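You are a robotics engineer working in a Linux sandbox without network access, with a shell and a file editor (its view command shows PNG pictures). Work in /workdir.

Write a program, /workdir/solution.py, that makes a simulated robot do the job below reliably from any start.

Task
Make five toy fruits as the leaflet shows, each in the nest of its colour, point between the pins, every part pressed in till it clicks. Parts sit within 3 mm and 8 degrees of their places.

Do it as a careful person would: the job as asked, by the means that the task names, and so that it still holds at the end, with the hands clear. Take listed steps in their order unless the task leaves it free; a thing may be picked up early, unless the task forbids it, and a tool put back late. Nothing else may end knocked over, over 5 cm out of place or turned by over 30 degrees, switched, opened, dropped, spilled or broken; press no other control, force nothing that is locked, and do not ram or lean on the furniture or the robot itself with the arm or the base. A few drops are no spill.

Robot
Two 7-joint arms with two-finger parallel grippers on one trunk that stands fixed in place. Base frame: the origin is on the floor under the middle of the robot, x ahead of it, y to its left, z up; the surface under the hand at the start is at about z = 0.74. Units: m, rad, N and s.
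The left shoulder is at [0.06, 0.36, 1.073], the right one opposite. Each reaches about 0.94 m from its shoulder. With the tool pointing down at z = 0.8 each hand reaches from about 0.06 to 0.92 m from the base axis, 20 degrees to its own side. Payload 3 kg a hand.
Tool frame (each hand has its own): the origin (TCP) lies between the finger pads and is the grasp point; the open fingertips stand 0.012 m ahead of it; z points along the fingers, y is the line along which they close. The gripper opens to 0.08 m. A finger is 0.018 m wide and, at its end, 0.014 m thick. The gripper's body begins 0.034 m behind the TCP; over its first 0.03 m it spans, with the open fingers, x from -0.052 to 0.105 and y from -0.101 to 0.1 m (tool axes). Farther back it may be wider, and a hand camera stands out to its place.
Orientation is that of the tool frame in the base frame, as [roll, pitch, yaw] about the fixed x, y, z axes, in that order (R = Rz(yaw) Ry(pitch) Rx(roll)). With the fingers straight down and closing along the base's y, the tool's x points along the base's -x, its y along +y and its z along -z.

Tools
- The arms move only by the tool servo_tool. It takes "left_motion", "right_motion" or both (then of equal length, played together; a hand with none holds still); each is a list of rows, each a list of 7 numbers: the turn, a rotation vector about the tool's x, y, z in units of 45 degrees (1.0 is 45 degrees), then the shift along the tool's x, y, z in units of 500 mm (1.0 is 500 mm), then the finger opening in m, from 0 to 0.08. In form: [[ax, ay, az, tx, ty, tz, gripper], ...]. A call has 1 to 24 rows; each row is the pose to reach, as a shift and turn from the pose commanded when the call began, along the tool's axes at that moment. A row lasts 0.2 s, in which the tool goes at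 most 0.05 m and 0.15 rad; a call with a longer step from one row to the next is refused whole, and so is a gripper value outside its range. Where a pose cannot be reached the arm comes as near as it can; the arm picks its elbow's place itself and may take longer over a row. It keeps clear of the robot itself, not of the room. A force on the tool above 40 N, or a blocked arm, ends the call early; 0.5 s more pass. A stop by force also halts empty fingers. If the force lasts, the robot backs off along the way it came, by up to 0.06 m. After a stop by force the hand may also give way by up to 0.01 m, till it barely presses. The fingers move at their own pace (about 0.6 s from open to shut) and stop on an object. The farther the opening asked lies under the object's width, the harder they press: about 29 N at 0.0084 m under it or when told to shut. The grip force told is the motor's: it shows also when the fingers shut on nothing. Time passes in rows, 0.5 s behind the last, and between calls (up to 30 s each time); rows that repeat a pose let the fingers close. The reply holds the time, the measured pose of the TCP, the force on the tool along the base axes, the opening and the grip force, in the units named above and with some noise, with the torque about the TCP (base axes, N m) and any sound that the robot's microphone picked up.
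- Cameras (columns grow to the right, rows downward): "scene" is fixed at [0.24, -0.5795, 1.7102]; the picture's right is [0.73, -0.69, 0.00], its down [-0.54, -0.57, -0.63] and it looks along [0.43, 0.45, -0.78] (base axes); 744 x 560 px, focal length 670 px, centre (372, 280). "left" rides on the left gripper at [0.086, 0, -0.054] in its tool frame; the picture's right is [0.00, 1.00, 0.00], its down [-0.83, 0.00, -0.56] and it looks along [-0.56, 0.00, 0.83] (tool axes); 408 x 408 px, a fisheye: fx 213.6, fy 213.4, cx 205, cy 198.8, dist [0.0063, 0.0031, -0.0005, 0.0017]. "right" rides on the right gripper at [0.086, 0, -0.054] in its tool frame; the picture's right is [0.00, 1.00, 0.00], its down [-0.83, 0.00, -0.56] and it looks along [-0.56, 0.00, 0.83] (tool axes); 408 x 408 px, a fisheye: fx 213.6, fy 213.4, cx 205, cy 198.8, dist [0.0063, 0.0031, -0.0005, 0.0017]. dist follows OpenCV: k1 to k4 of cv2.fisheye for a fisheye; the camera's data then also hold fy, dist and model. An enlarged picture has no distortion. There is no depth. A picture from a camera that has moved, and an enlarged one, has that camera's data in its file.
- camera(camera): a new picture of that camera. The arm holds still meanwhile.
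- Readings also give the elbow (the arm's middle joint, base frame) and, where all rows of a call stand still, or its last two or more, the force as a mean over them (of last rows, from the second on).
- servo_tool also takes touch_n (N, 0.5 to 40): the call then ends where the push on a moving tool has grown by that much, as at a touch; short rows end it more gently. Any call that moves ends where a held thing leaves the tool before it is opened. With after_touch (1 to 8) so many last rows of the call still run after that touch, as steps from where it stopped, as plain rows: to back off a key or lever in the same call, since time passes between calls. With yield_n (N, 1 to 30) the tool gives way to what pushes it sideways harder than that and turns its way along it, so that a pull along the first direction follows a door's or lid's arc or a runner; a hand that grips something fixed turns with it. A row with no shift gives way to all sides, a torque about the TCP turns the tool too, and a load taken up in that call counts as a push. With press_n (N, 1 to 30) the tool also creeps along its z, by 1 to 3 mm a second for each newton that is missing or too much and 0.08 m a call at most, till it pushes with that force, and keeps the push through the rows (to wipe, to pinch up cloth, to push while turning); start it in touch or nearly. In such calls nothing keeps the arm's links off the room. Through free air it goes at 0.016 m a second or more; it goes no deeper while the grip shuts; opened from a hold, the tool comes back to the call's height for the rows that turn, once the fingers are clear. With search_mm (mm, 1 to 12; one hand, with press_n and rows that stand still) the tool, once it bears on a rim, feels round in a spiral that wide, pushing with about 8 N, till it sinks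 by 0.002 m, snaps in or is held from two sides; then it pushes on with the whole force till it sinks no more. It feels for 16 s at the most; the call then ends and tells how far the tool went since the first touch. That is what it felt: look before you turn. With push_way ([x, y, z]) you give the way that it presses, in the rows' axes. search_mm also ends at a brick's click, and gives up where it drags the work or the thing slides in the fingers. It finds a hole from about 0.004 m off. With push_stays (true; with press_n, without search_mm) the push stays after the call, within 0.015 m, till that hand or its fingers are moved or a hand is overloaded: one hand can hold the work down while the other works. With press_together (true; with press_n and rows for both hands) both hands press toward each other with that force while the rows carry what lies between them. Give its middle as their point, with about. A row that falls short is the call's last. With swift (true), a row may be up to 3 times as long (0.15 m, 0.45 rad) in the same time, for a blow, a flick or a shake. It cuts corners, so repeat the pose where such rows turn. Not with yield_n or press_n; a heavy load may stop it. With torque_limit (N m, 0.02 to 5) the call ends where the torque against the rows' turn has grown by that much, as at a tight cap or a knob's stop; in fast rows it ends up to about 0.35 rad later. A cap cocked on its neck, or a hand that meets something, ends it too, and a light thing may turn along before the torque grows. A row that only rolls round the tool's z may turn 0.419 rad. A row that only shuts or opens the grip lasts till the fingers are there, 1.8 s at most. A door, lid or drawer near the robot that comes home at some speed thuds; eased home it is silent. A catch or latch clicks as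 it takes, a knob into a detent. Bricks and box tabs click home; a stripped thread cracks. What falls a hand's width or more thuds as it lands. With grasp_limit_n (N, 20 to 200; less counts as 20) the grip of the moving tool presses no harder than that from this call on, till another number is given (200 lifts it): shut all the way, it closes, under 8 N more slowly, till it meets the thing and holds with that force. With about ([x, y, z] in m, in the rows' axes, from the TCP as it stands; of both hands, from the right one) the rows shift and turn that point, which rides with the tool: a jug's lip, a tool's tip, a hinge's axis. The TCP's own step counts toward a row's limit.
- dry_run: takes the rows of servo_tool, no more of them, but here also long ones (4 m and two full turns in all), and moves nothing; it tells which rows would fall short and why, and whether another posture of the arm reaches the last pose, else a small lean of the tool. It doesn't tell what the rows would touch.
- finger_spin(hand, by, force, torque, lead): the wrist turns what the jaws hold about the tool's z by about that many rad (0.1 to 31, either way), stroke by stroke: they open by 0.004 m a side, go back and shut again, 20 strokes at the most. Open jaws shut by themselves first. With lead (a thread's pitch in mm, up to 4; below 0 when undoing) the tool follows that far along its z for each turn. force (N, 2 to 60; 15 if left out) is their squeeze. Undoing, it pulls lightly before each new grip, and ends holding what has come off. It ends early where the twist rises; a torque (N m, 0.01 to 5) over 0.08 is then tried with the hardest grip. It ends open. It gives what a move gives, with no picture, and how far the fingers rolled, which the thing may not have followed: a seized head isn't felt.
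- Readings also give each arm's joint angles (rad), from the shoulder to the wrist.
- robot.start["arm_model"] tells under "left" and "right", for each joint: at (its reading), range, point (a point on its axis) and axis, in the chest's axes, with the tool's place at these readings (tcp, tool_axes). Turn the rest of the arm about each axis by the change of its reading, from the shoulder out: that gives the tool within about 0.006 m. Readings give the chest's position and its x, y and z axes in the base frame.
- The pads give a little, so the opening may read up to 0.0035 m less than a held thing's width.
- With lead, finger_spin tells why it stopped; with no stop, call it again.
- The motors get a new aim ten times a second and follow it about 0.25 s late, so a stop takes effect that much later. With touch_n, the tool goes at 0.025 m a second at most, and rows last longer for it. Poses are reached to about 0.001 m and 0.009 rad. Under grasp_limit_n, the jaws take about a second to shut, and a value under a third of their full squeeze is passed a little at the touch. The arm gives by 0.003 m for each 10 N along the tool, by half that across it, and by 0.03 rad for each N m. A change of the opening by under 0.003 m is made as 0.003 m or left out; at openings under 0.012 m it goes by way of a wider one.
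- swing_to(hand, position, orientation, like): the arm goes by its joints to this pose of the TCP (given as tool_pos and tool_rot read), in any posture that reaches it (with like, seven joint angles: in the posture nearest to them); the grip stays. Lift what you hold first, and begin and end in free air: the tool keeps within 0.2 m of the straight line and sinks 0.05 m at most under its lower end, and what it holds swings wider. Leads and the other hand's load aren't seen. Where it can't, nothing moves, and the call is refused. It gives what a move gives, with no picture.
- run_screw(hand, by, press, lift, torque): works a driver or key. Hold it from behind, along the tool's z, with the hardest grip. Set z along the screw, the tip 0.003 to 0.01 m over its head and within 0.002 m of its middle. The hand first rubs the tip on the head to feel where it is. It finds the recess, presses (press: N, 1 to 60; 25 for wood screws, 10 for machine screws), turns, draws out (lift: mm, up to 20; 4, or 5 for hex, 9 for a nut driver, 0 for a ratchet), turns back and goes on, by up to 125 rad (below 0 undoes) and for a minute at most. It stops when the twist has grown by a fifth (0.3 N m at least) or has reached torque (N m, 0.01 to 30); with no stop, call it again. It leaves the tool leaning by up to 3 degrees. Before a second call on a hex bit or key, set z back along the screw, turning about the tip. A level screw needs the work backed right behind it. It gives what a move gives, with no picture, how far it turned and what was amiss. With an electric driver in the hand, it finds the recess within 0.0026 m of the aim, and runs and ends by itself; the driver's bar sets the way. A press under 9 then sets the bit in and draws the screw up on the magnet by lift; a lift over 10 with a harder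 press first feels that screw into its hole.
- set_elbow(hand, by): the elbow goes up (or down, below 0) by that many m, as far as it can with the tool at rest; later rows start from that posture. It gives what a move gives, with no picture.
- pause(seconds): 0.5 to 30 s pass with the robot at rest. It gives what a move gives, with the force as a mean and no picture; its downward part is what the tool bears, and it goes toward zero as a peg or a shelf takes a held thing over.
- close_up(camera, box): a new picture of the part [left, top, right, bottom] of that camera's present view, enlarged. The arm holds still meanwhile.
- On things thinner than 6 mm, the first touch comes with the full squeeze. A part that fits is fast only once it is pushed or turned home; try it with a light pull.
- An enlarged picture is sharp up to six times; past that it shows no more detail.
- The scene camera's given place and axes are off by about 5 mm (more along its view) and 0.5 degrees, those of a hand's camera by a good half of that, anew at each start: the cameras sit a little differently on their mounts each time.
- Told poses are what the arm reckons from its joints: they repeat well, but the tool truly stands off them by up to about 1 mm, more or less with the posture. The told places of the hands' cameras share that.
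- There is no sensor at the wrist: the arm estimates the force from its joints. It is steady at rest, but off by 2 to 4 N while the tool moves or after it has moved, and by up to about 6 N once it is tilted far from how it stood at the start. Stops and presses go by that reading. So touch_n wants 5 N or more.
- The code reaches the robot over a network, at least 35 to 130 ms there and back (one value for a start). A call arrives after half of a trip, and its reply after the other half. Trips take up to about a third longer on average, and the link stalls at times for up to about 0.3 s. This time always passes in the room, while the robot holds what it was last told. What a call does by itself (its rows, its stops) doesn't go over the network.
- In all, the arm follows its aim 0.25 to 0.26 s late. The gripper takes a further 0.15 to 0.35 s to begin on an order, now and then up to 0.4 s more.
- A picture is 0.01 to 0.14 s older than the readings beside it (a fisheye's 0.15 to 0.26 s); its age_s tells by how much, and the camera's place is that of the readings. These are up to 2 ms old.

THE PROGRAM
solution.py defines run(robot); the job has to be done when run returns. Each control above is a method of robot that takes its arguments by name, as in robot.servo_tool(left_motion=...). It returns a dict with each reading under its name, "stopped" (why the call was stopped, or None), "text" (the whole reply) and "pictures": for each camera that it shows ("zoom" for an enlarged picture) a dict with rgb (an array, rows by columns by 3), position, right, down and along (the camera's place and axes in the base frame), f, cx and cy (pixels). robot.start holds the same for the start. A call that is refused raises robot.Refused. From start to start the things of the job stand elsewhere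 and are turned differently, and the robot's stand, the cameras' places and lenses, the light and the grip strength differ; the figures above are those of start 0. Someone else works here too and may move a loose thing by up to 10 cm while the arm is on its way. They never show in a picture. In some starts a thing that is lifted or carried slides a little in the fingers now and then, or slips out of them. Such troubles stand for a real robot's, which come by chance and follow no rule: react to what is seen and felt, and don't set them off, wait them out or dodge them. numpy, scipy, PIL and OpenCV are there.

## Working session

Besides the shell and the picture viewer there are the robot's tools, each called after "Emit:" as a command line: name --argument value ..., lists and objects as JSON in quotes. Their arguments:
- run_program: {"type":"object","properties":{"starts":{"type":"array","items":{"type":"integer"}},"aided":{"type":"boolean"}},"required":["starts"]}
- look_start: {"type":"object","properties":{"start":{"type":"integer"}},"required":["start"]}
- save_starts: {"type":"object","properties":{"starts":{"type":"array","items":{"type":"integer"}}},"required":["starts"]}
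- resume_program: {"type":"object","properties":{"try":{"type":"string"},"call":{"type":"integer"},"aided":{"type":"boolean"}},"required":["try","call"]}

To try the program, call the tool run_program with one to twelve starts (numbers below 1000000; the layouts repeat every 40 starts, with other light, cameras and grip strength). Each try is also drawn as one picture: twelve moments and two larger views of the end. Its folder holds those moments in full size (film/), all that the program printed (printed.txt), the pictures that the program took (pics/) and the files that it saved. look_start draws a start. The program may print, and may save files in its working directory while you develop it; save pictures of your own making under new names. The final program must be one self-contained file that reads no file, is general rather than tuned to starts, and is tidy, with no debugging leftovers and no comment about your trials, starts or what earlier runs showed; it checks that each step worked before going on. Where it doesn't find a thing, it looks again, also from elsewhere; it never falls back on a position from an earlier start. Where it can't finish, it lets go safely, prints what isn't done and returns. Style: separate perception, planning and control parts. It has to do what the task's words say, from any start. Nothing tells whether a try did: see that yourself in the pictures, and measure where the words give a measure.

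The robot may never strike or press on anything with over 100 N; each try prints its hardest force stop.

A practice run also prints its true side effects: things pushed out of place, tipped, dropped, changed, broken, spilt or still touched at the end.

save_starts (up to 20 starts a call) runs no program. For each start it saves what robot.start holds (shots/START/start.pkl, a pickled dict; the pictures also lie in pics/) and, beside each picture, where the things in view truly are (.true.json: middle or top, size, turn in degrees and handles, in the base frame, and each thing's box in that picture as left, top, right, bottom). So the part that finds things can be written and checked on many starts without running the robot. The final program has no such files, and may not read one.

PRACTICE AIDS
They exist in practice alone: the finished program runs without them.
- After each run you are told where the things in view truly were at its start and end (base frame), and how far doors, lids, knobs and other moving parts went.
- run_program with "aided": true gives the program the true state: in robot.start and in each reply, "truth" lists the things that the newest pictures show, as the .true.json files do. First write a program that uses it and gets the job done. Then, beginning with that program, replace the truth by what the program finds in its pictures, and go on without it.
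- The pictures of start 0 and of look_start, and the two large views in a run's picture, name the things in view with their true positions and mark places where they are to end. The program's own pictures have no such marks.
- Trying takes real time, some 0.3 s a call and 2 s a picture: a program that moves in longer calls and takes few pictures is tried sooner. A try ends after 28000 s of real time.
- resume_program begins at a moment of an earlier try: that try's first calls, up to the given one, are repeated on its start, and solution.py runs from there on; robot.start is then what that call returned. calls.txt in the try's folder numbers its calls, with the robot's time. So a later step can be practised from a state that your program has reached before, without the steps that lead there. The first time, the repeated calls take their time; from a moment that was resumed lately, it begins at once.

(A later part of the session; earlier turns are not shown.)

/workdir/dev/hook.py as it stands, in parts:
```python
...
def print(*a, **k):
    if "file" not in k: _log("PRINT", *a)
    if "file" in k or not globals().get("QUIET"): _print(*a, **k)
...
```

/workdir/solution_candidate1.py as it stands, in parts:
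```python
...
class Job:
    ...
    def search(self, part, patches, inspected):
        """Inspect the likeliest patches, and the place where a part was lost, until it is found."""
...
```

Emit:
run_program --starts '[20,21,22,23,24,25,26,27,28,29]' --aided false

```text
start 20: the program ran to its end; ended at 964 s after 626 calls; force stops 0; side effects: none; picture: runs/088_start20/film.png
truly, at the start (base frame, m): orange back shell middle [0.619, 0.339, 0.752], turned -80.0 degrees; dark leaf sprig middle [0.747, 0.108, 0.758], turned -84.0 degrees; orange face shell middle [0.619, -0.303, 0.768], turned -100.0 degrees; yellow back shell middle [0.718, 0.243, 0.752], turned -120.0 degrees; dark leaf sprig middle [0.749, 0.047, 0.758], turned -95.0 degrees; yellow face shell middle [0.686, -0.319, 0.768], turned -45.0 degrees; red back shell middle [0.607, 0.28, 0.752], turned -35.0 degrees; dark leaf sprig middle [0.751, -0.016, 0.758], turned -86.0 degrees; red face shell middle [0.555, -0.311, 0.768], turned -70.0 degrees; purple back shell middle [0.723, 0.308, 0.752], turned 55.0 degrees; dark leaf sprig middle [0.753, -0.079, 0.758], turned -80.0 degrees; purple face shell middle [0.577, -0.375, 0.768], turned -130.0 degrees; green back shell middle [0.666, 0.289, 0.752], turned -165.0 degrees; dark leaf sprig middle [0.755, -0.139, 0.758], turned -91.0 degrees; green face shell middle [0.641, -0.362, 0.768], turned -65.0 degrees; peg board middle [0.619, -0.333, 0.756], turned -80.0 degrees
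truly, at the end (base frame, m): orange back shell middle [0.628, 0.09, 0.762], turned -90.0 degrees; dark leaf sprig middle [0.605, 0.09, 0.771], turned -90.0 degrees; orange face shell middle [0.628, 0.09, 0.78], turned -90.0 degrees; yellow back shell middle [0.628, 0.028, 0.762], turned -90.0 degrees; dark leaf sprig middle [0.605, 0.028, 0.771], turned -89.0 degrees; yellow face shell middle [0.628, 0.028, 0.78], turned -90.0 degrees; red back shell middle [0.628, -0.034, 0.762], turned -90.0 degrees; dark leaf sprig middle [0.605, -0.034, 0.771], turned -89.0 degrees; red face shell middle [0.628, -0.034, 0.78], turned -90.0 degrees; purple back shell middle [0.628, -0.096, 0.762], turned -90.0 degrees; dark leaf sprig middle [0.605, -0.096, 0.771], turned -92.0 degrees; purple face shell middle [0.628, -0.096, 0.78], turned -90.0 degrees; green back shell middle [0.628, -0.158, 0.762], turned -90.0 degrees; dark leaf sprig middle [0.605, -0.158, 0.771], turned -91.0 degrees; green face shell middle [0.628, -0.158, 0.78], turned -90.0 degrees; peg board middle [0.619, -0.333, 0.756], turned -80.0 degrees
Trouble: the yellow face shell slipped out of the fingers
All five fruits are made.

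start 21: the program ran to its end; ended at 952 s after 595 calls; force stops 0; side effects: none; picture: runs/088_start21/film.png
truly, at the start (base frame, m): orange back shell middle [0.471, 0.125, 0.752], turned -30.0 degrees; dark leaf sprig middle [0.767, 0.07, 0.758], turned -89.0 degrees; orange face shell middle [0.665, -0.388, 0.768], turned -117.0 degrees; yellow back shell middle [0.607, 0.141, 0.752], turned -70.0 degrees; dark leaf sprig middle [0.764, 0.009, 0.758], turned -100.0 degrees; yellow face shell middle [0.725, -0.422, 0.768], turned -62.0 degrees; red back shell middle [0.509, 0.079, 0.752], turned 15.0 degrees; dark leaf sprig middle [0.76, -0.054, 0.758], turned -91.0 degrees; red face shell middle [0.602, -0.377, 0.768], turned -87.0 degrees; purple back shell middle [0.561, 0.186, 0.752], turned 105.0 degrees; dark leaf sprig middle [0.757, -0.117, 0.758], turned -85.0 degrees; purple face shell middle [0.606, -0.445, 0.768], turned -147.0 degrees; green back shell middle [0.54, 0.13, 0.752], turned -115.0 degrees; dark leaf sprig middle [0.754, -0.177, 0.758], turned -96.0 degrees; green face shell middle [0.67, -0.451, 0.768], turned -82.0 degrees; small steel tray middle [0.535, 0.13, 0.747], turned 35.0 degrees
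truly, at the end (base frame, m): orange back shell middle [0.628, -0.01, 0.762], turned -90.0 degrees; dark leaf sprig middle [0.605, -0.01, 0.771], turned -90.0 degrees; orange face shell middle [0.628, -0.01, 0.78], turned -90.0 degrees; yellow back shell middle [0.628, -0.072, 0.762], turned -89.0 degrees; dark leaf sprig middle [0.605, -0.072, 0.771], turned -90.0 degrees; yellow face shell middle [0.628, -0.072, 0.78], turned -89.0 degrees; red back shell middle [0.628, -0.134, 0.762], turned -90.0 degrees; dark leaf sprig middle [0.605, -0.134, 0.771], turned -89.0 degrees; red face shell middle [0.628, -0.134, 0.78], turned -91.0 degrees; purple back shell middle [0.628, -0.196, 0.762], turned -90.0 degrees; dark leaf sprig middle [0.605, -0.196, 0.771], turned -90.0 degrees; purple face shell middle [0.628, -0.196, 0.78], turned -90.0 degrees; green back shell middle [0.628, -0.258, 0.762], turned -87.0 degrees; dark leaf sprig middle [0.605, -0.259, 0.771], turned -87.0 degrees; green face shell middle [0.628, -0.258, 0.78], turned -88.0 degrees; peg board middle [0.657, -0.416, 0.756], turned -97.0 degrees
Trouble: the purple face shell has shifted in the fingers
All five fruits are made.

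start 22: the program ran to its end; ended at 785 s after 525 calls; force stops 0; side effects: none; picture: runs/088_start22/film.png
truly, at the start (base frame, m): orange back shell middle [0.564, 0.162, 0.752], turned -36.0 degrees; dark leaf sprig middle [0.732, -0.021, 0.758], turned -83.0 degrees; orange face shell middle [0.674, -0.396, 0.768], turned -134.0 degrees; yellow back shell middle [0.702, 0.163, 0.752], turned -76.0 degrees; dark leaf sprig middle [0.735, -0.082, 0.758], turned -94.0 degrees; yellow face shell middle [0.721, -0.446, 0.768], turned -79.0 degrees; red back shell middle [0.598, 0.111, 0.752], turned 9.0 degrees; dark leaf sprig middle [0.738, -0.145, 0.758], turned -85.0 degrees; red face shell middle [0.617, -0.367, 0.768], turned -104.0 degrees; purple back shell middle [0.66, 0.213, 0.752], turned 99.0 degrees; dark leaf sprig middle [0.742, -0.208, 0.758], turned -79.0 degrees; purple face shell middle [0.6, -0.433, 0.768], turned -164.0 degrees; green back shell middle [0.633, 0.159, 0.752], turned -121.0 degrees; dark leaf sprig middle [0.745, -0.268, 0.758], turned -90.0 degrees; green face shell middle [0.66, -0.458, 0.768], turned -99.0 degrees; small steel tray middle [0.629, 0.16, 0.747], turned 29.0 degrees
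truly, at the end (base frame, m): orange back shell middle [0.628, -0.01, 0.762], turned -90.0 degrees; dark leaf sprig middle [0.605, -0.01, 0.771], turned -89.0 degrees; orange face shell middle [0.628, -0.01, 0.78], turned -90.0 degrees; yellow back shell middle [0.628, -0.072, 0.762], turned -90.0 degrees; dark leaf sprig middle [0.605, -0.072, 0.771], turned -92.0 degrees; yellow face shell middle [0.628, -0.072, 0.78], turned -90.0 degrees; red back shell middle [0.628, -0.134, 0.762], turned -90.0 degrees; dark leaf sprig middle [0.605, -0.134, 0.771], turned -90.0 degrees; red face shell middle [0.628, -0.134, 0.78], turned -91.0 degrees; purple back shell middle [0.628, -0.196, 0.762], turned -90.0 degrees; dark leaf sprig middle [0.605, -0.196, 0.771], turned -91.0 degrees; purple face shell middle [0.628, -0.196, 0.78], turned -90.0 degrees; green back shell middle [0.628, -0.258, 0.762], turned -90.0 degrees; dark leaf sprig middle [0.605, -0.258, 0.771], turned -91.0 degrees; green face shell middle [0.628, -0.258, 0.78], turned -90.0 degrees; peg board middle [0.658, -0.42, 0.756], turned -114.0 degrees
All five fruits are made.

start 23: the program ran to its end; ended at 996 s after 597 calls; force stops 0; side effects: none; picture: runs/088_start23/film.png
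truly, at the start (base frame, m): orange back shell middle [0.718, 0.217, 0.752], turned -60.0 degrees; dark leaf sprig middle [0.871, 0.04, 0.758], turned -94.0 degrees; orange face shell middle [0.772, -0.449, 0.768], turned -140.0 degrees; yellow back shell middle [0.843, 0.162, 0.752], turned -100.0 degrees; dark leaf sprig middle [0.863, -0.02, 0.758], turned -105.0 degrees; yellow face shell middle [0.813, -0.505, 0.768], turned -85.0 degrees; red back shell middle [0.727, 0.158, 0.752], turned -15.0 degrees; dark leaf sprig middle [0.854, -0.083, 0.758], turned -96.0 degrees; red face shell middle [0.719, -0.413, 0.768], turned -110.0 degrees; purple back shell middle [0.826, 0.225, 0.752], turned 75.0 degrees; dark leaf sprig middle [0.846, -0.145, 0.758], turned -90.0 degrees; purple face shell middle [0.694, -0.477, 0.768], turned -170.0 degrees; green back shell middle [0.78, 0.187, 0.752], turned -145.0 degrees; dark leaf sprig middle [0.838, -0.205, 0.758], turned -101.0 degrees; green face shell middle [0.751, -0.509, 0.768], turned -105.0 degrees; small steel tray middle [0.776, 0.189, 0.747], turned 5.0 degrees
truly, at the end (base frame, m): orange back shell middle [0.728, -0.01, 0.762], turned -90.0 degrees; dark leaf sprig middle [0.705, -0.01, 0.771], turned -90.0 degrees; orange face shell middle [0.728, -0.01, 0.78], turned -90.0 degrees; yellow back shell middle [0.728, -0.072, 0.762], turned -90.0 degrees; dark leaf sprig middle [0.705, -0.072, 0.771], turned -90.0 degrees; yellow face shell middle [0.728, -0.072, 0.78], turned -91.0 degrees; red back shell middle [0.728, -0.134, 0.762], turned -88.0 degrees; dark leaf sprig middle [0.705, -0.135, 0.771], turned -88.0 degrees; red face shell middle [0.728, -0.134, 0.78], turned -89.0 degrees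; purple back shell middle [0.728, -0.196, 0.762], turned -90.0 degrees; dark leaf sprig middle [0.705, -0.196, 0.771], turned -90.0 degrees; purple face shell middle [0.728, -0.196, 0.78], turned -91.0 degrees; green back shell middle [0.728, -0.258, 0.762], turned -91.0 degrees; dark leaf sprig middle [0.705, -0.258, 0.771], turned -90.0 degrees; green face shell middle [0.728, -0.258, 0.78], turned -90.0 degrees; peg board middle [0.753, -0.471, 0.756], turned -120.0 degrees
All five fruits are made.

start 24: the program ran to its end; ended at 910 s after 597 calls; force stops 0; side effects: none; picture: runs/088_start24/film.png
truly, at the start (base frame, m): orange back shell middle [0.662, 0.116, 0.752], turned -67.0 degrees; dark leaf sprig middle [0.883, -0.143, 0.758], turned -88.0 degrees; orange face shell middle [0.752, -0.522, 0.768], turned -94.0 degrees; yellow back shell middle [0.78, 0.045, 0.752], turned -107.0 degrees; dark leaf sprig middle [0.881, -0.203, 0.758], turned -99.0 degrees; yellow face shell middle [0.821, -0.531, 0.768], turned -39.0 degrees; red back shell middle [0.664, 0.055, 0.752], turned -22.0 degrees; dark leaf sprig middle [0.879, -0.266, 0.758], turned -90.0 degrees; red face shell middle [0.689, -0.536, 0.768], turned -64.0 degrees; purple back shell middle [0.77, 0.109, 0.752], turned 68.0 degrees; dark leaf sprig middle [0.877, -0.329, 0.758], turned -84.0 degrees; purple face shell middle [0.718, -0.598, 0.768], turned -124.0 degrees; green back shell middle [0.719, 0.077, 0.752], turned -152.0 degrees; dark leaf sprig middle [0.875, -0.39, 0.758], turned -95.0 degrees; green face shell middle [0.781, -0.579, 0.768], turned -59.0 degrees; small steel tray middle [0.716, 0.08, 0.747], turned -2.0 degrees
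truly, at the end (base frame, m): orange back shell middle [0.728, -0.11, 0.762], turned -90.0 degrees; dark leaf sprig middle [0.705, -0.11, 0.771], turned -90.0 degrees; orange face shell middle [0.728, -0.11, 0.78], turned -89.0 degrees; yellow back shell middle [0.728, -0.172, 0.762], turned -90.0 degrees; dark leaf sprig middle [0.705, -0.172, 0.771], turned -90.0 degrees; yellow face shell middle [0.728, -0.172, 0.78], turned -89.0 degrees; red back shell middle [0.728, -0.234, 0.762], turned -90.0 degrees; dark leaf sprig middle [0.705, -0.234, 0.771], turned -90.0 degrees; red face shell middle [0.728, -0.234, 0.78], turned -89.0 degrees; purple back shell middle [0.728, -0.296, 0.762], turned -90.0 degrees; dark leaf sprig middle [0.705, -0.296, 0.771], turned -90.0 degrees; purple face shell middle [0.728, -0.296, 0.78], turned -90.0 degrees; green back shell middle [0.728, -0.358, 0.762], turned -94.0 degrees; dark leaf sprig middle [0.705, -0.357, 0.771], turned -91.0 degrees; green face shell middle [0.728, -0.358, 0.78], turned -92.0 degrees; blender jug middle [0.665, 0.65, 0.776], turned -90.0 degrees
All five fruits are made.

start 25: the program ran to its end; ended at 850 s after 554 calls; force stops 0; side effects: none; picture: runs/088_start25/film.png
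truly, at the start (base frame, m): orange back shell middle [0.571, 0.137, 0.752], turned -29.0 degrees; dark leaf sprig middle [0.769, -0.066, 0.758], turned -80.0 degrees; orange face shell middle [0.81, -0.445, 0.768], turned -90.0 degrees; yellow back shell middle [0.707, 0.155, 0.752], turned -69.0 degrees; dark leaf sprig middle [0.776, -0.126, 0.758], turned -91.0 degrees; yellow face shell middle [0.879, -0.449, 0.768], turned -35.0 degrees; red back shell middle [0.61, 0.091, 0.752], turned 16.0 degrees; dark leaf sprig middle [0.783, -0.189, 0.758], turned -82.0 degrees; red face shell middle [0.749, -0.464, 0.768], turned -60.0 degrees; purple back shell middle [0.66, 0.199, 0.752], turned 106.0 degrees; dark leaf sprig middle [0.79, -0.251, 0.758], turned -76.0 degrees; purple face shell middle [0.782, -0.523, 0.768], turned -120.0 degrees; green back shell middle [0.64, 0.143, 0.752], turned -114.0 degrees; dark leaf sprig middle [0.797, -0.311, 0.758], turned -87.0 degrees; green face shell middle [0.843, -0.5, 0.768], turned -55.0 degrees; small steel tray middle [0.635, 0.143, 0.747], turned 36.0 degrees
truly, at the end (base frame, m): orange back shell middle [0.678, -0.06, 0.762], turned -89.0 degrees; dark leaf sprig middle [0.655, -0.061, 0.771], turned -88.0 degrees; orange face shell middle [0.678, -0.06, 0.78], turned -90.0 degrees; yellow back shell middle [0.678, -0.122, 0.762], turned -90.0 degrees; dark leaf sprig middle [0.655, -0.122, 0.771], turned -88.0 degrees; yellow face shell middle [0.678, -0.122, 0.78], turned -90.0 degrees; red back shell middle [0.678, -0.184, 0.762], turned -90.0 degrees; dark leaf sprig middle [0.655, -0.184, 0.771], turned -89.0 degrees; red face shell middle [0.678, -0.184, 0.78], turned -90.0 degrees; purple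 back shell middle [0.678, -0.246, 0.762], turned -90.0 degrees; dark leaf sprig middle [0.655, -0.246, 0.771], turned -90.0 degrees; purple face shell middle [0.678, -0.246, 0.78], turned -91.0 degrees; green back shell middle [0.678, -0.308, 0.762], turned -90.0 degrees; dark leaf sprig middle [0.655, -0.308, 0.771], turned -90.0 degrees; green face shell middle [0.678, -0.308, 0.78], turned -91.0 degrees; blender jug middle [0.615, 0.7, 0.776], turned -90.0 degrees
All five fruits are made.

start 26: the program ran to its end; ended at 795 s after 511 calls; force stops 0; side effects: none; picture: runs/088_start26/film.png
truly, at the start (base frame, m): orange back shell middle [0.604, 0.266, 0.752], turned -85.0 degrees; dark leaf sprig middle [0.739, -0.023, 0.758], turned -85.0 degrees; orange face shell middle [0.628, -0.393, 0.768], turned -93.0 degrees; yellow back shell middle [0.694, 0.163, 0.752], turned -125.0 degrees; dark leaf sprig middle [0.739, -0.083, 0.758], turned -96.0 degrees; yellow face shell middle [0.697, -0.401, 0.768], turned -38.0 degrees; red back shell middle [0.587, 0.208, 0.752], turned -40.0 degrees; dark leaf sprig middle [0.74, -0.146, 0.758], turned -87.0 degrees; red face shell middle [0.566, -0.408, 0.768], turned -63.0 degrees; purple back shell middle [0.705, 0.227, 0.752], turned 50.0 degrees; dark leaf sprig middle [0.741, -0.209, 0.758], turned -81.0 degrees; purple face shell middle [0.596, -0.469, 0.768], turned -123.0 degrees; green back shell middle [0.647, 0.212, 0.752], turned -170.0 degrees; dark leaf sprig middle [0.741, -0.27, 0.758], turned -92.0 degrees; green face shell middle [0.658, -0.449, 0.768], turned -58.0 degrees; sprig rest middle [0.74, -0.146, 0.748], turned -89.0 degrees
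truly, at the end (base frame, m): orange back shell middle [0.628, 0.04, 0.762], turned -90.0 degrees; dark leaf sprig middle [0.605, 0.04, 0.771], turned -89.0 degrees; orange face shell middle [0.628, 0.04, 0.78], turned -90.0 degrees; yellow back shell middle [0.628, -0.022, 0.762], turned -90.0 degrees; dark leaf sprig middle [0.605, -0.022, 0.771], turned -90.0 degrees; yellow face shell middle [0.628, -0.022, 0.78], turned -89.0 degrees; red back shell middle [0.628, -0.084, 0.762], turned -90.0 degrees; dark leaf sprig middle [0.605, -0.084, 0.771], turned -89.0 degrees; red face shell middle [0.628, -0.084, 0.78], turned -90.0 degrees; purple back shell middle [0.628, -0.146, 0.762], turned -90.0 degrees; dark leaf sprig middle [0.605, -0.146, 0.771], turned -89.0 degrees; purple face shell middle [0.628, -0.146, 0.78], turned -90.0 degrees; green back shell middle [0.628, -0.208, 0.762], turned -90.0 degrees; dark leaf sprig middle [0.605, -0.208, 0.771], turned -89.0 degrees; green face shell middle [0.628, -0.208, 0.78], turned -90.0 degrees; peg board middle [0.632, -0.422, 0.756], turned -73.0 degrees
All five fruits are made.

start 27: the program ran to its end; ended at 867 s after 544 calls; force stops 0; side effects: none; picture: runs/088_start27/film.png
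truly, at the start (base frame, m): orange back shell middle [0.533, 0.103, 0.752], turned -72.0 degrees; dark leaf sprig middle [0.835, -0.146, 0.758], turned -99.0 degrees; orange face shell middle [0.726, -0.522, 0.768], turned -91.0 degrees; yellow back shell middle [0.644, 0.022, 0.752], turned -112.0 degrees; dark leaf sprig middle [0.822, -0.205, 0.758], turned -110.0 degrees; yellow face shell middle [0.795, -0.527, 0.768], turned -36.0 degrees; red back shell middle [0.53, 0.042, 0.752], turned -27.0 degrees; dark leaf sprig middle [0.808, -0.267, 0.758], turned -101.0 degrees; red face shell middle [0.664, -0.539, 0.768], turned -61.0 degrees; purple back shell middle [0.64, 0.087, 0.752], turned 63.0 degrees; dark leaf sprig middle [0.794, -0.328, 0.758], turned -95.0 degrees; purple face shell middle [0.696, -0.599, 0.768], turned -121.0 degrees; green back shell middle [0.587, 0.059, 0.752], turned -157.0 degrees; dark leaf sprig middle [0.781, -0.387, 0.758], turned -106.0 degrees; green face shell middle [0.757, -0.576, 0.768], turned -56.0 degrees; sprig rest middle [0.808, -0.266, 0.748], turned -103.0 degrees
truly, at the end (base frame, m): orange back shell middle [0.678, -0.11, 0.762], turned -90.0 degrees; dark leaf sprig middle [0.655, -0.11, 0.771], turned -89.0 degrees; orange face shell middle [0.678, -0.11, 0.78], turned -90.0 degrees; yellow back shell middle [0.678, -0.172, 0.762], turned -90.0 degrees; dark leaf sprig middle [0.655, -0.172, 0.771], turned -90.0 degrees; yellow face shell middle [0.678, -0.172, 0.78], turned -90.0 degrees; red back shell middle [0.678, -0.234, 0.762], turned -90.0 degrees; dark leaf sprig middle [0.655, -0.234, 0.771], turned -90.0 degrees; red face shell middle [0.678, -0.234, 0.78], turned -90.0 degrees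; dark leaf sprig middle [0.655, -0.296, 0.771], turned -91.0 degrees; purple face shell middle [0.678, -0.296, 0.78], turned -90.0 degrees; green back shell middle [0.678, -0.358, 0.762], turned -90.0 degrees; dark leaf sprig middle [0.655, -0.358, 0.771], turned -89.0 degrees; green face shell middle [0.678, -0.358, 0.78], turned -90.0 degrees; blender jug middle [0.615, 0.65, 0.776], turned -90.0 degrees; peg board middle [0.731, -0.551, 0.756], turned -71.0 degrees
All five fruits are made.

start 28: the program ran to its end; ended at 1035 s after 686 calls; force stops 0; side effects: none; picture: runs/088_start28/film.png
truly, at the start (base frame, m): orange back shell middle [0.569, 0.207, 0.752], turned -41.0 degrees; dark leaf sprig middle [0.858, -0.039, 0.758], turned -92.0 degrees; orange face shell middle [0.791, -0.43, 0.768], turned -138.0 degrees; yellow back shell middle [0.705, 0.197, 0.752], turned -81.0 degrees; dark leaf sprig middle [0.852, -0.099, 0.758], turned -103.0 degrees; yellow face shell middle [0.834, -0.484, 0.768], turned -83.0 degrees; red back shell middle [0.597, 0.154, 0.752], turned 4.0 degrees; dark leaf sprig middle [0.846, -0.162, 0.758], turned -94.0 degrees; red face shell middle [0.736, -0.396, 0.768], turned -108.0 degrees; purple back shell middle [0.668, 0.25, 0.752], turned 94.0 degrees; dark leaf sprig middle [0.84, -0.224, 0.758], turned -88.0 degrees; purple face shell middle [0.714, -0.461, 0.768], turned -168.0 degrees; green back shell middle [0.637, 0.199, 0.752], turned -126.0 degrees; dark leaf sprig middle [0.834, -0.284, 0.758], turned -99.0 degrees; green face shell middle [0.772, -0.49, 0.768], turned -103.0 degrees; small steel tray middle [0.633, 0.2, 0.747], turned 24.0 degrees
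truly, at the end (base frame, m): orange back shell middle [0.728, -0.01, 0.762], turned -90.0 degrees; dark leaf sprig middle [0.705, -0.01, 0.771], turned -89.0 degrees; orange face shell middle [0.728, -0.01, 0.78], turned -89.0 degrees; yellow back shell middle [0.728, -0.072, 0.762], turned -90.0 degrees; dark leaf sprig middle [0.705, -0.072, 0.771], turned -90.0 degrees; yellow face shell middle [0.728, -0.072, 0.78], turned -91.0 degrees; red back shell middle [0.728, -0.134, 0.762], turned -90.0 degrees; dark leaf sprig middle [0.705, -0.134, 0.771], turned -92.0 degrees; red face shell middle [0.728, -0.134, 0.78], turned -90.0 degrees; purple back shell middle [0.728, -0.196, 0.762], turned -91.0 degrees; dark leaf sprig middle [0.705, -0.196, 0.771], turned -90.0 degrees; purple face shell middle [0.728, -0.196, 0.78], turned -91.0 degrees; green back shell middle [0.728, -0.258, 0.762], turned -89.0 degrees; dark leaf sprig middle [0.704, -0.259, 0.771], turned -89.0 degrees; green face shell middle [0.728, -0.258, 0.779], turned -89.0 degrees; small steel tray middle [0.633, 0.2, 0.747], turned 24.0 degrees
Trouble: the fingers missed the purple back shell
All five fruits are made.

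start 29: the program ran to its end; ended at 857 s after 545 calls; force stops 0; side effects: none; picture: runs/088_start29/film.png
truly, at the start (base frame, m): orange back shell middle [0.65, 0.17, 0.752], turned -63.0 degrees; dark leaf sprig middle [0.766, -0.001, 0.758], turned -82.0 degrees; orange face shell middle [0.618, -0.359, 0.768], turned -130.0 degrees; yellow back shell middle [0.772, 0.108, 0.752], turned -103.0 degrees; dark leaf sprig middle [0.771, -0.061, 0.758], turned -93.0 degrees; yellow face shell middle [0.668, -0.406, 0.768], turned -75.0 degrees; red back shell middle [0.656, 0.11, 0.752], turned -18.0 degrees; dark leaf sprig middle [0.775, -0.124, 0.758], turned -84.0 degrees; red face shell middle [0.559, -0.333, 0.768], turned -100.0 degrees; purple back shell middle [0.758, 0.172, 0.752], turned 72.0 degrees; dark leaf sprig middle [0.779, -0.187, 0.758], turned -78.0 degrees; purple face shell middle [0.546, -0.4, 0.768], turned -160.0 degrees; green back shell middle [0.71, 0.136, 0.752], turned -148.0 degrees; dark leaf sprig middle [0.784, -0.247, 0.758], turned -89.0 degrees; green face shell middle [0.608, -0.421, 0.768], turned -95.0 degrees; sprig rest middle [0.775, -0.124, 0.748], turned -86.0 degrees
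truly, at the end (base frame, m): orange back shell middle [0.678, -0.01, 0.762], turned -90.0 degrees; dark leaf sprig middle [0.655, -0.01, 0.771], turned -90.0 degrees; orange face shell middle [0.678, -0.01, 0.78], turned -90.0 degrees; yellow back shell middle [0.678, -0.072, 0.762], turned -90.0 degrees; dark leaf sprig middle [0.655, -0.072, 0.771], turned -91.0 degrees; yellow face shell middle [0.678, -0.072, 0.78], turned -90.0 degrees; red back shell middle [0.678, -0.134, 0.762], turned -90.0 degrees; dark leaf sprig middle [0.655, -0.134, 0.771], turned -92.0 degrees; red face shell middle [0.678, -0.134, 0.78], turned -91.0 degrees; purple back shell middle [0.678, -0.196, 0.762], turned -90.0 degrees; dark leaf sprig middle [0.655, -0.196, 0.771], turned -89.0 degrees; purple face shell middle [0.678, -0.196, 0.78], turned -89.0 degrees; green back shell middle [0.678, -0.258, 0.762], turned -90.0 degrees; dark leaf sprig middle [0.655, -0.258, 0.771], turned -91.0 degrees; green face shell middle [0.678, -0.258, 0.78], turned -88.0 degrees; peg board middle [0.603, -0.384, 0.756], turned -110.0 degrees
All five fruits are made.
```

```bash
cd /workdir && ls runs/088_start20 runs/088_start20/film | head -40; head -c 1500 runs/088_start20/calls.txt; echo; for s in 20 21 22 23 24 25 26 27 28 29; do echo $s $(grep -ci snap runs/088_start$s/calls.txt) $(grep -ciE "pop|thud" runs/088_start$s/calls.txt); done
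```

```text
runs/088_start20:
calls.txt
film
film.png
pics
printed.txt
solution.py

runs/088_start20/film:
00_0s.png
01_42s.png
02_88s.png
03_129s.png
04_180s.png
05_253s.png
06_316s.png
07_436s.png
08_599s.png
09_744s.png
10_869s.png
11_964s.png
1 1.1 s servo_tool
2 2.5 s servo_tool
3 3.6 s servo_tool
4 5.2 s servo_tool
5 7.7 s servo_tool
6 7.8 s camera
7 7.8 s close_up
8 7.9 s close_up
9 11.2 s servo_tool
10 11.2 s camera
11 11.2 s close_up
12 11.3 s close_up
13 14.8 s servo_tool
14 17.9 s servo_tool
15 17.9 s close_up
16 20.9 s servo_tool
17 21.0 s close_up
18 28.6 s servo_tool
19 28.7 s close_up
20 28.7 s close_up
21 28.8 s close_up
22 28.9 s close_up
23 28.9 s close_up
24 29.0 s close_up
25 32.0 s servo_tool
26 32.1 s close_up
27 34.9 s servo_tool
28 35.0 s close_up
29 35.0 s close_up
30 35.1 s close_up
31 35.1 s close_up
32 35.2 s close_up
33 35.3 s close_up
34 35.3 s close_up
35 35.7 s close_up
36 35.8 s close_up
37 36.2 s close_up
38 36.3 s close_up
39 36.6 s close_up
40 37.0 s close_up
41 37.1 s close_up
42 37.4 s close_up
43 37.9 s close_up
44 38.4 s close_up
45 38.7 s close_up
46 39.0 s close_up
47 41.9 s servo_tool
48 45.2 s servo_tool
49 45.3 s close_up
50 45.3 s close_up
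51 45.4 s close_up
52 45.4 s close_up
53 45.5 s close_up
54 45.5 s close_up
55 45.6 s close_up
56 46.0 s close_up
57 46.7 s close_up
58 46.8 s close_up
59 47.2 s close_up
60 47.6 s close_up
61 51.5 s servo_tool
62 51.6 s close_up
63 55.4 s servo_tool
64 55.4 s close_up
65 59.2 s servo_tool
66 59.2 s close_up
67 68.9 s servo_tool
68 72.0 s servo_tool
69 72.1 s close_up
70 72.4 s close_up
71 72.8 s close_up
72 74.4 s servo_tool
73 75.5 s servo_tool
74 76.7 s servo_tool
75 77.8 s servo_tool
76 82.4 s servo_tool
77 83.9 s servo_tool
78 85.3 
20 0 0
21 0 0
22 0 0
23 0 0
24 0 0
25 0 0
26 0 0
27 0 0
28 0 0
29 0 0
```

View /workdir/runs/088_start28/film.png

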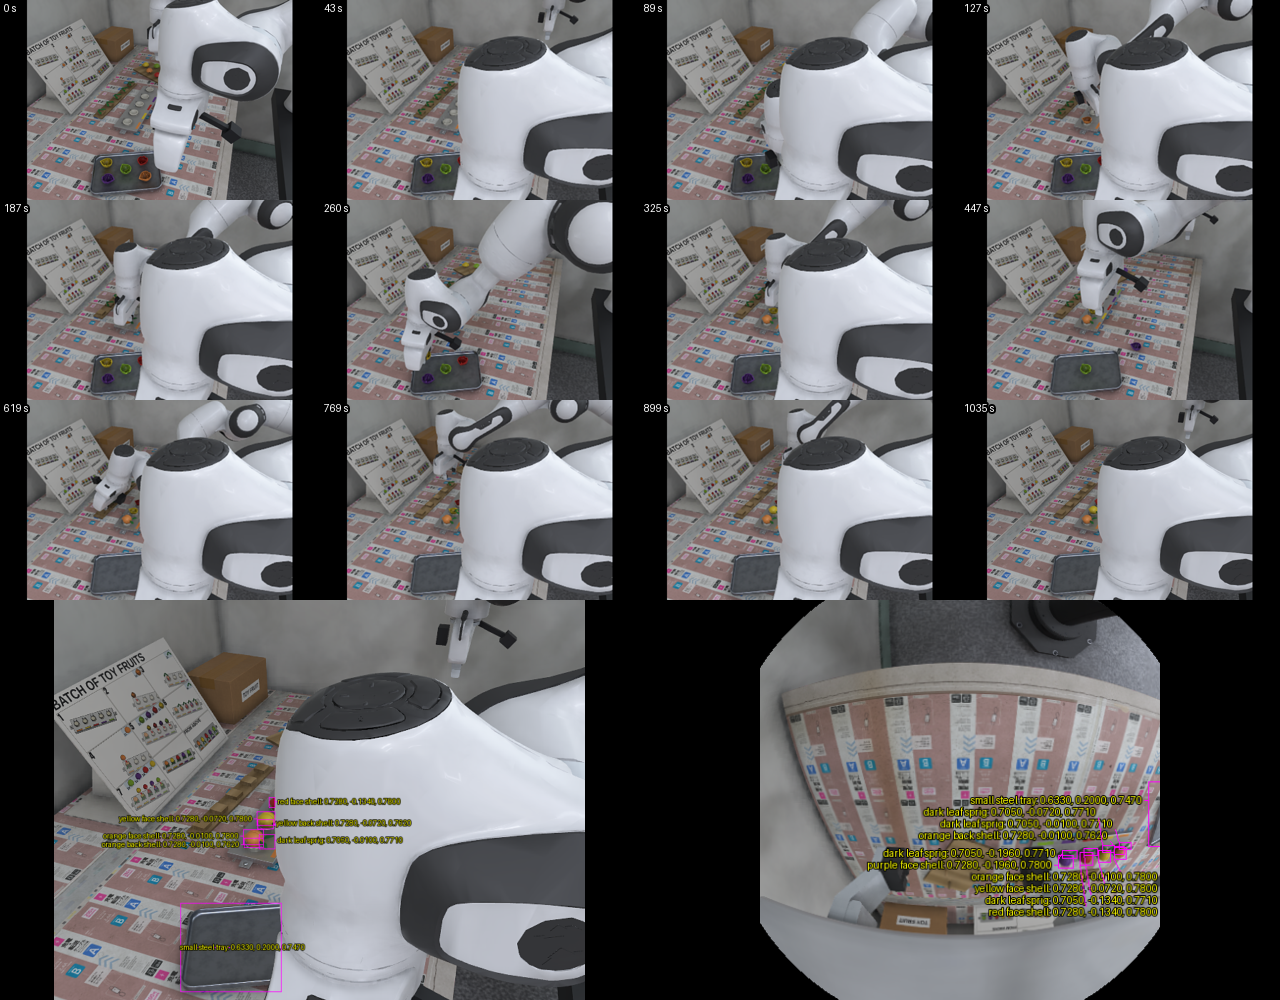

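```bash
cd /workdir && ls runs/088_start27/pics | tail -4; python3 - <<'EOF'
import glob, cv2, numpy as np, re
rows=[]
for s in range(20,30):
    f=sorted(glob.glob(f'/workdir/runs/088_start{s}/pics/*.png'), key=lambda p:int(re.search(r'/(\d+)_',p.split('pics')[1])[1]))
    z=[p for p in f if 'zoom' in p]
    print(s,len(f),len(z),f[-1].split('/')[-1])
EOF
```

```text
580_zoom.json
580_zoom.png
595_zoom.json
595_zoom.png
20 160 155 671_zoom.png
21 171 166 647_zoom.png
22 132 127 575_zoom.png
23 142 137 651_zoom.png
24 149 144 652_zoom.png
25 140 135 598_zoom.png
26 131 126 561_zoom.png
27 137 132 595_zoom.png
28 210 205 739_zoom.png
29 136 131 589_zoom.png
```

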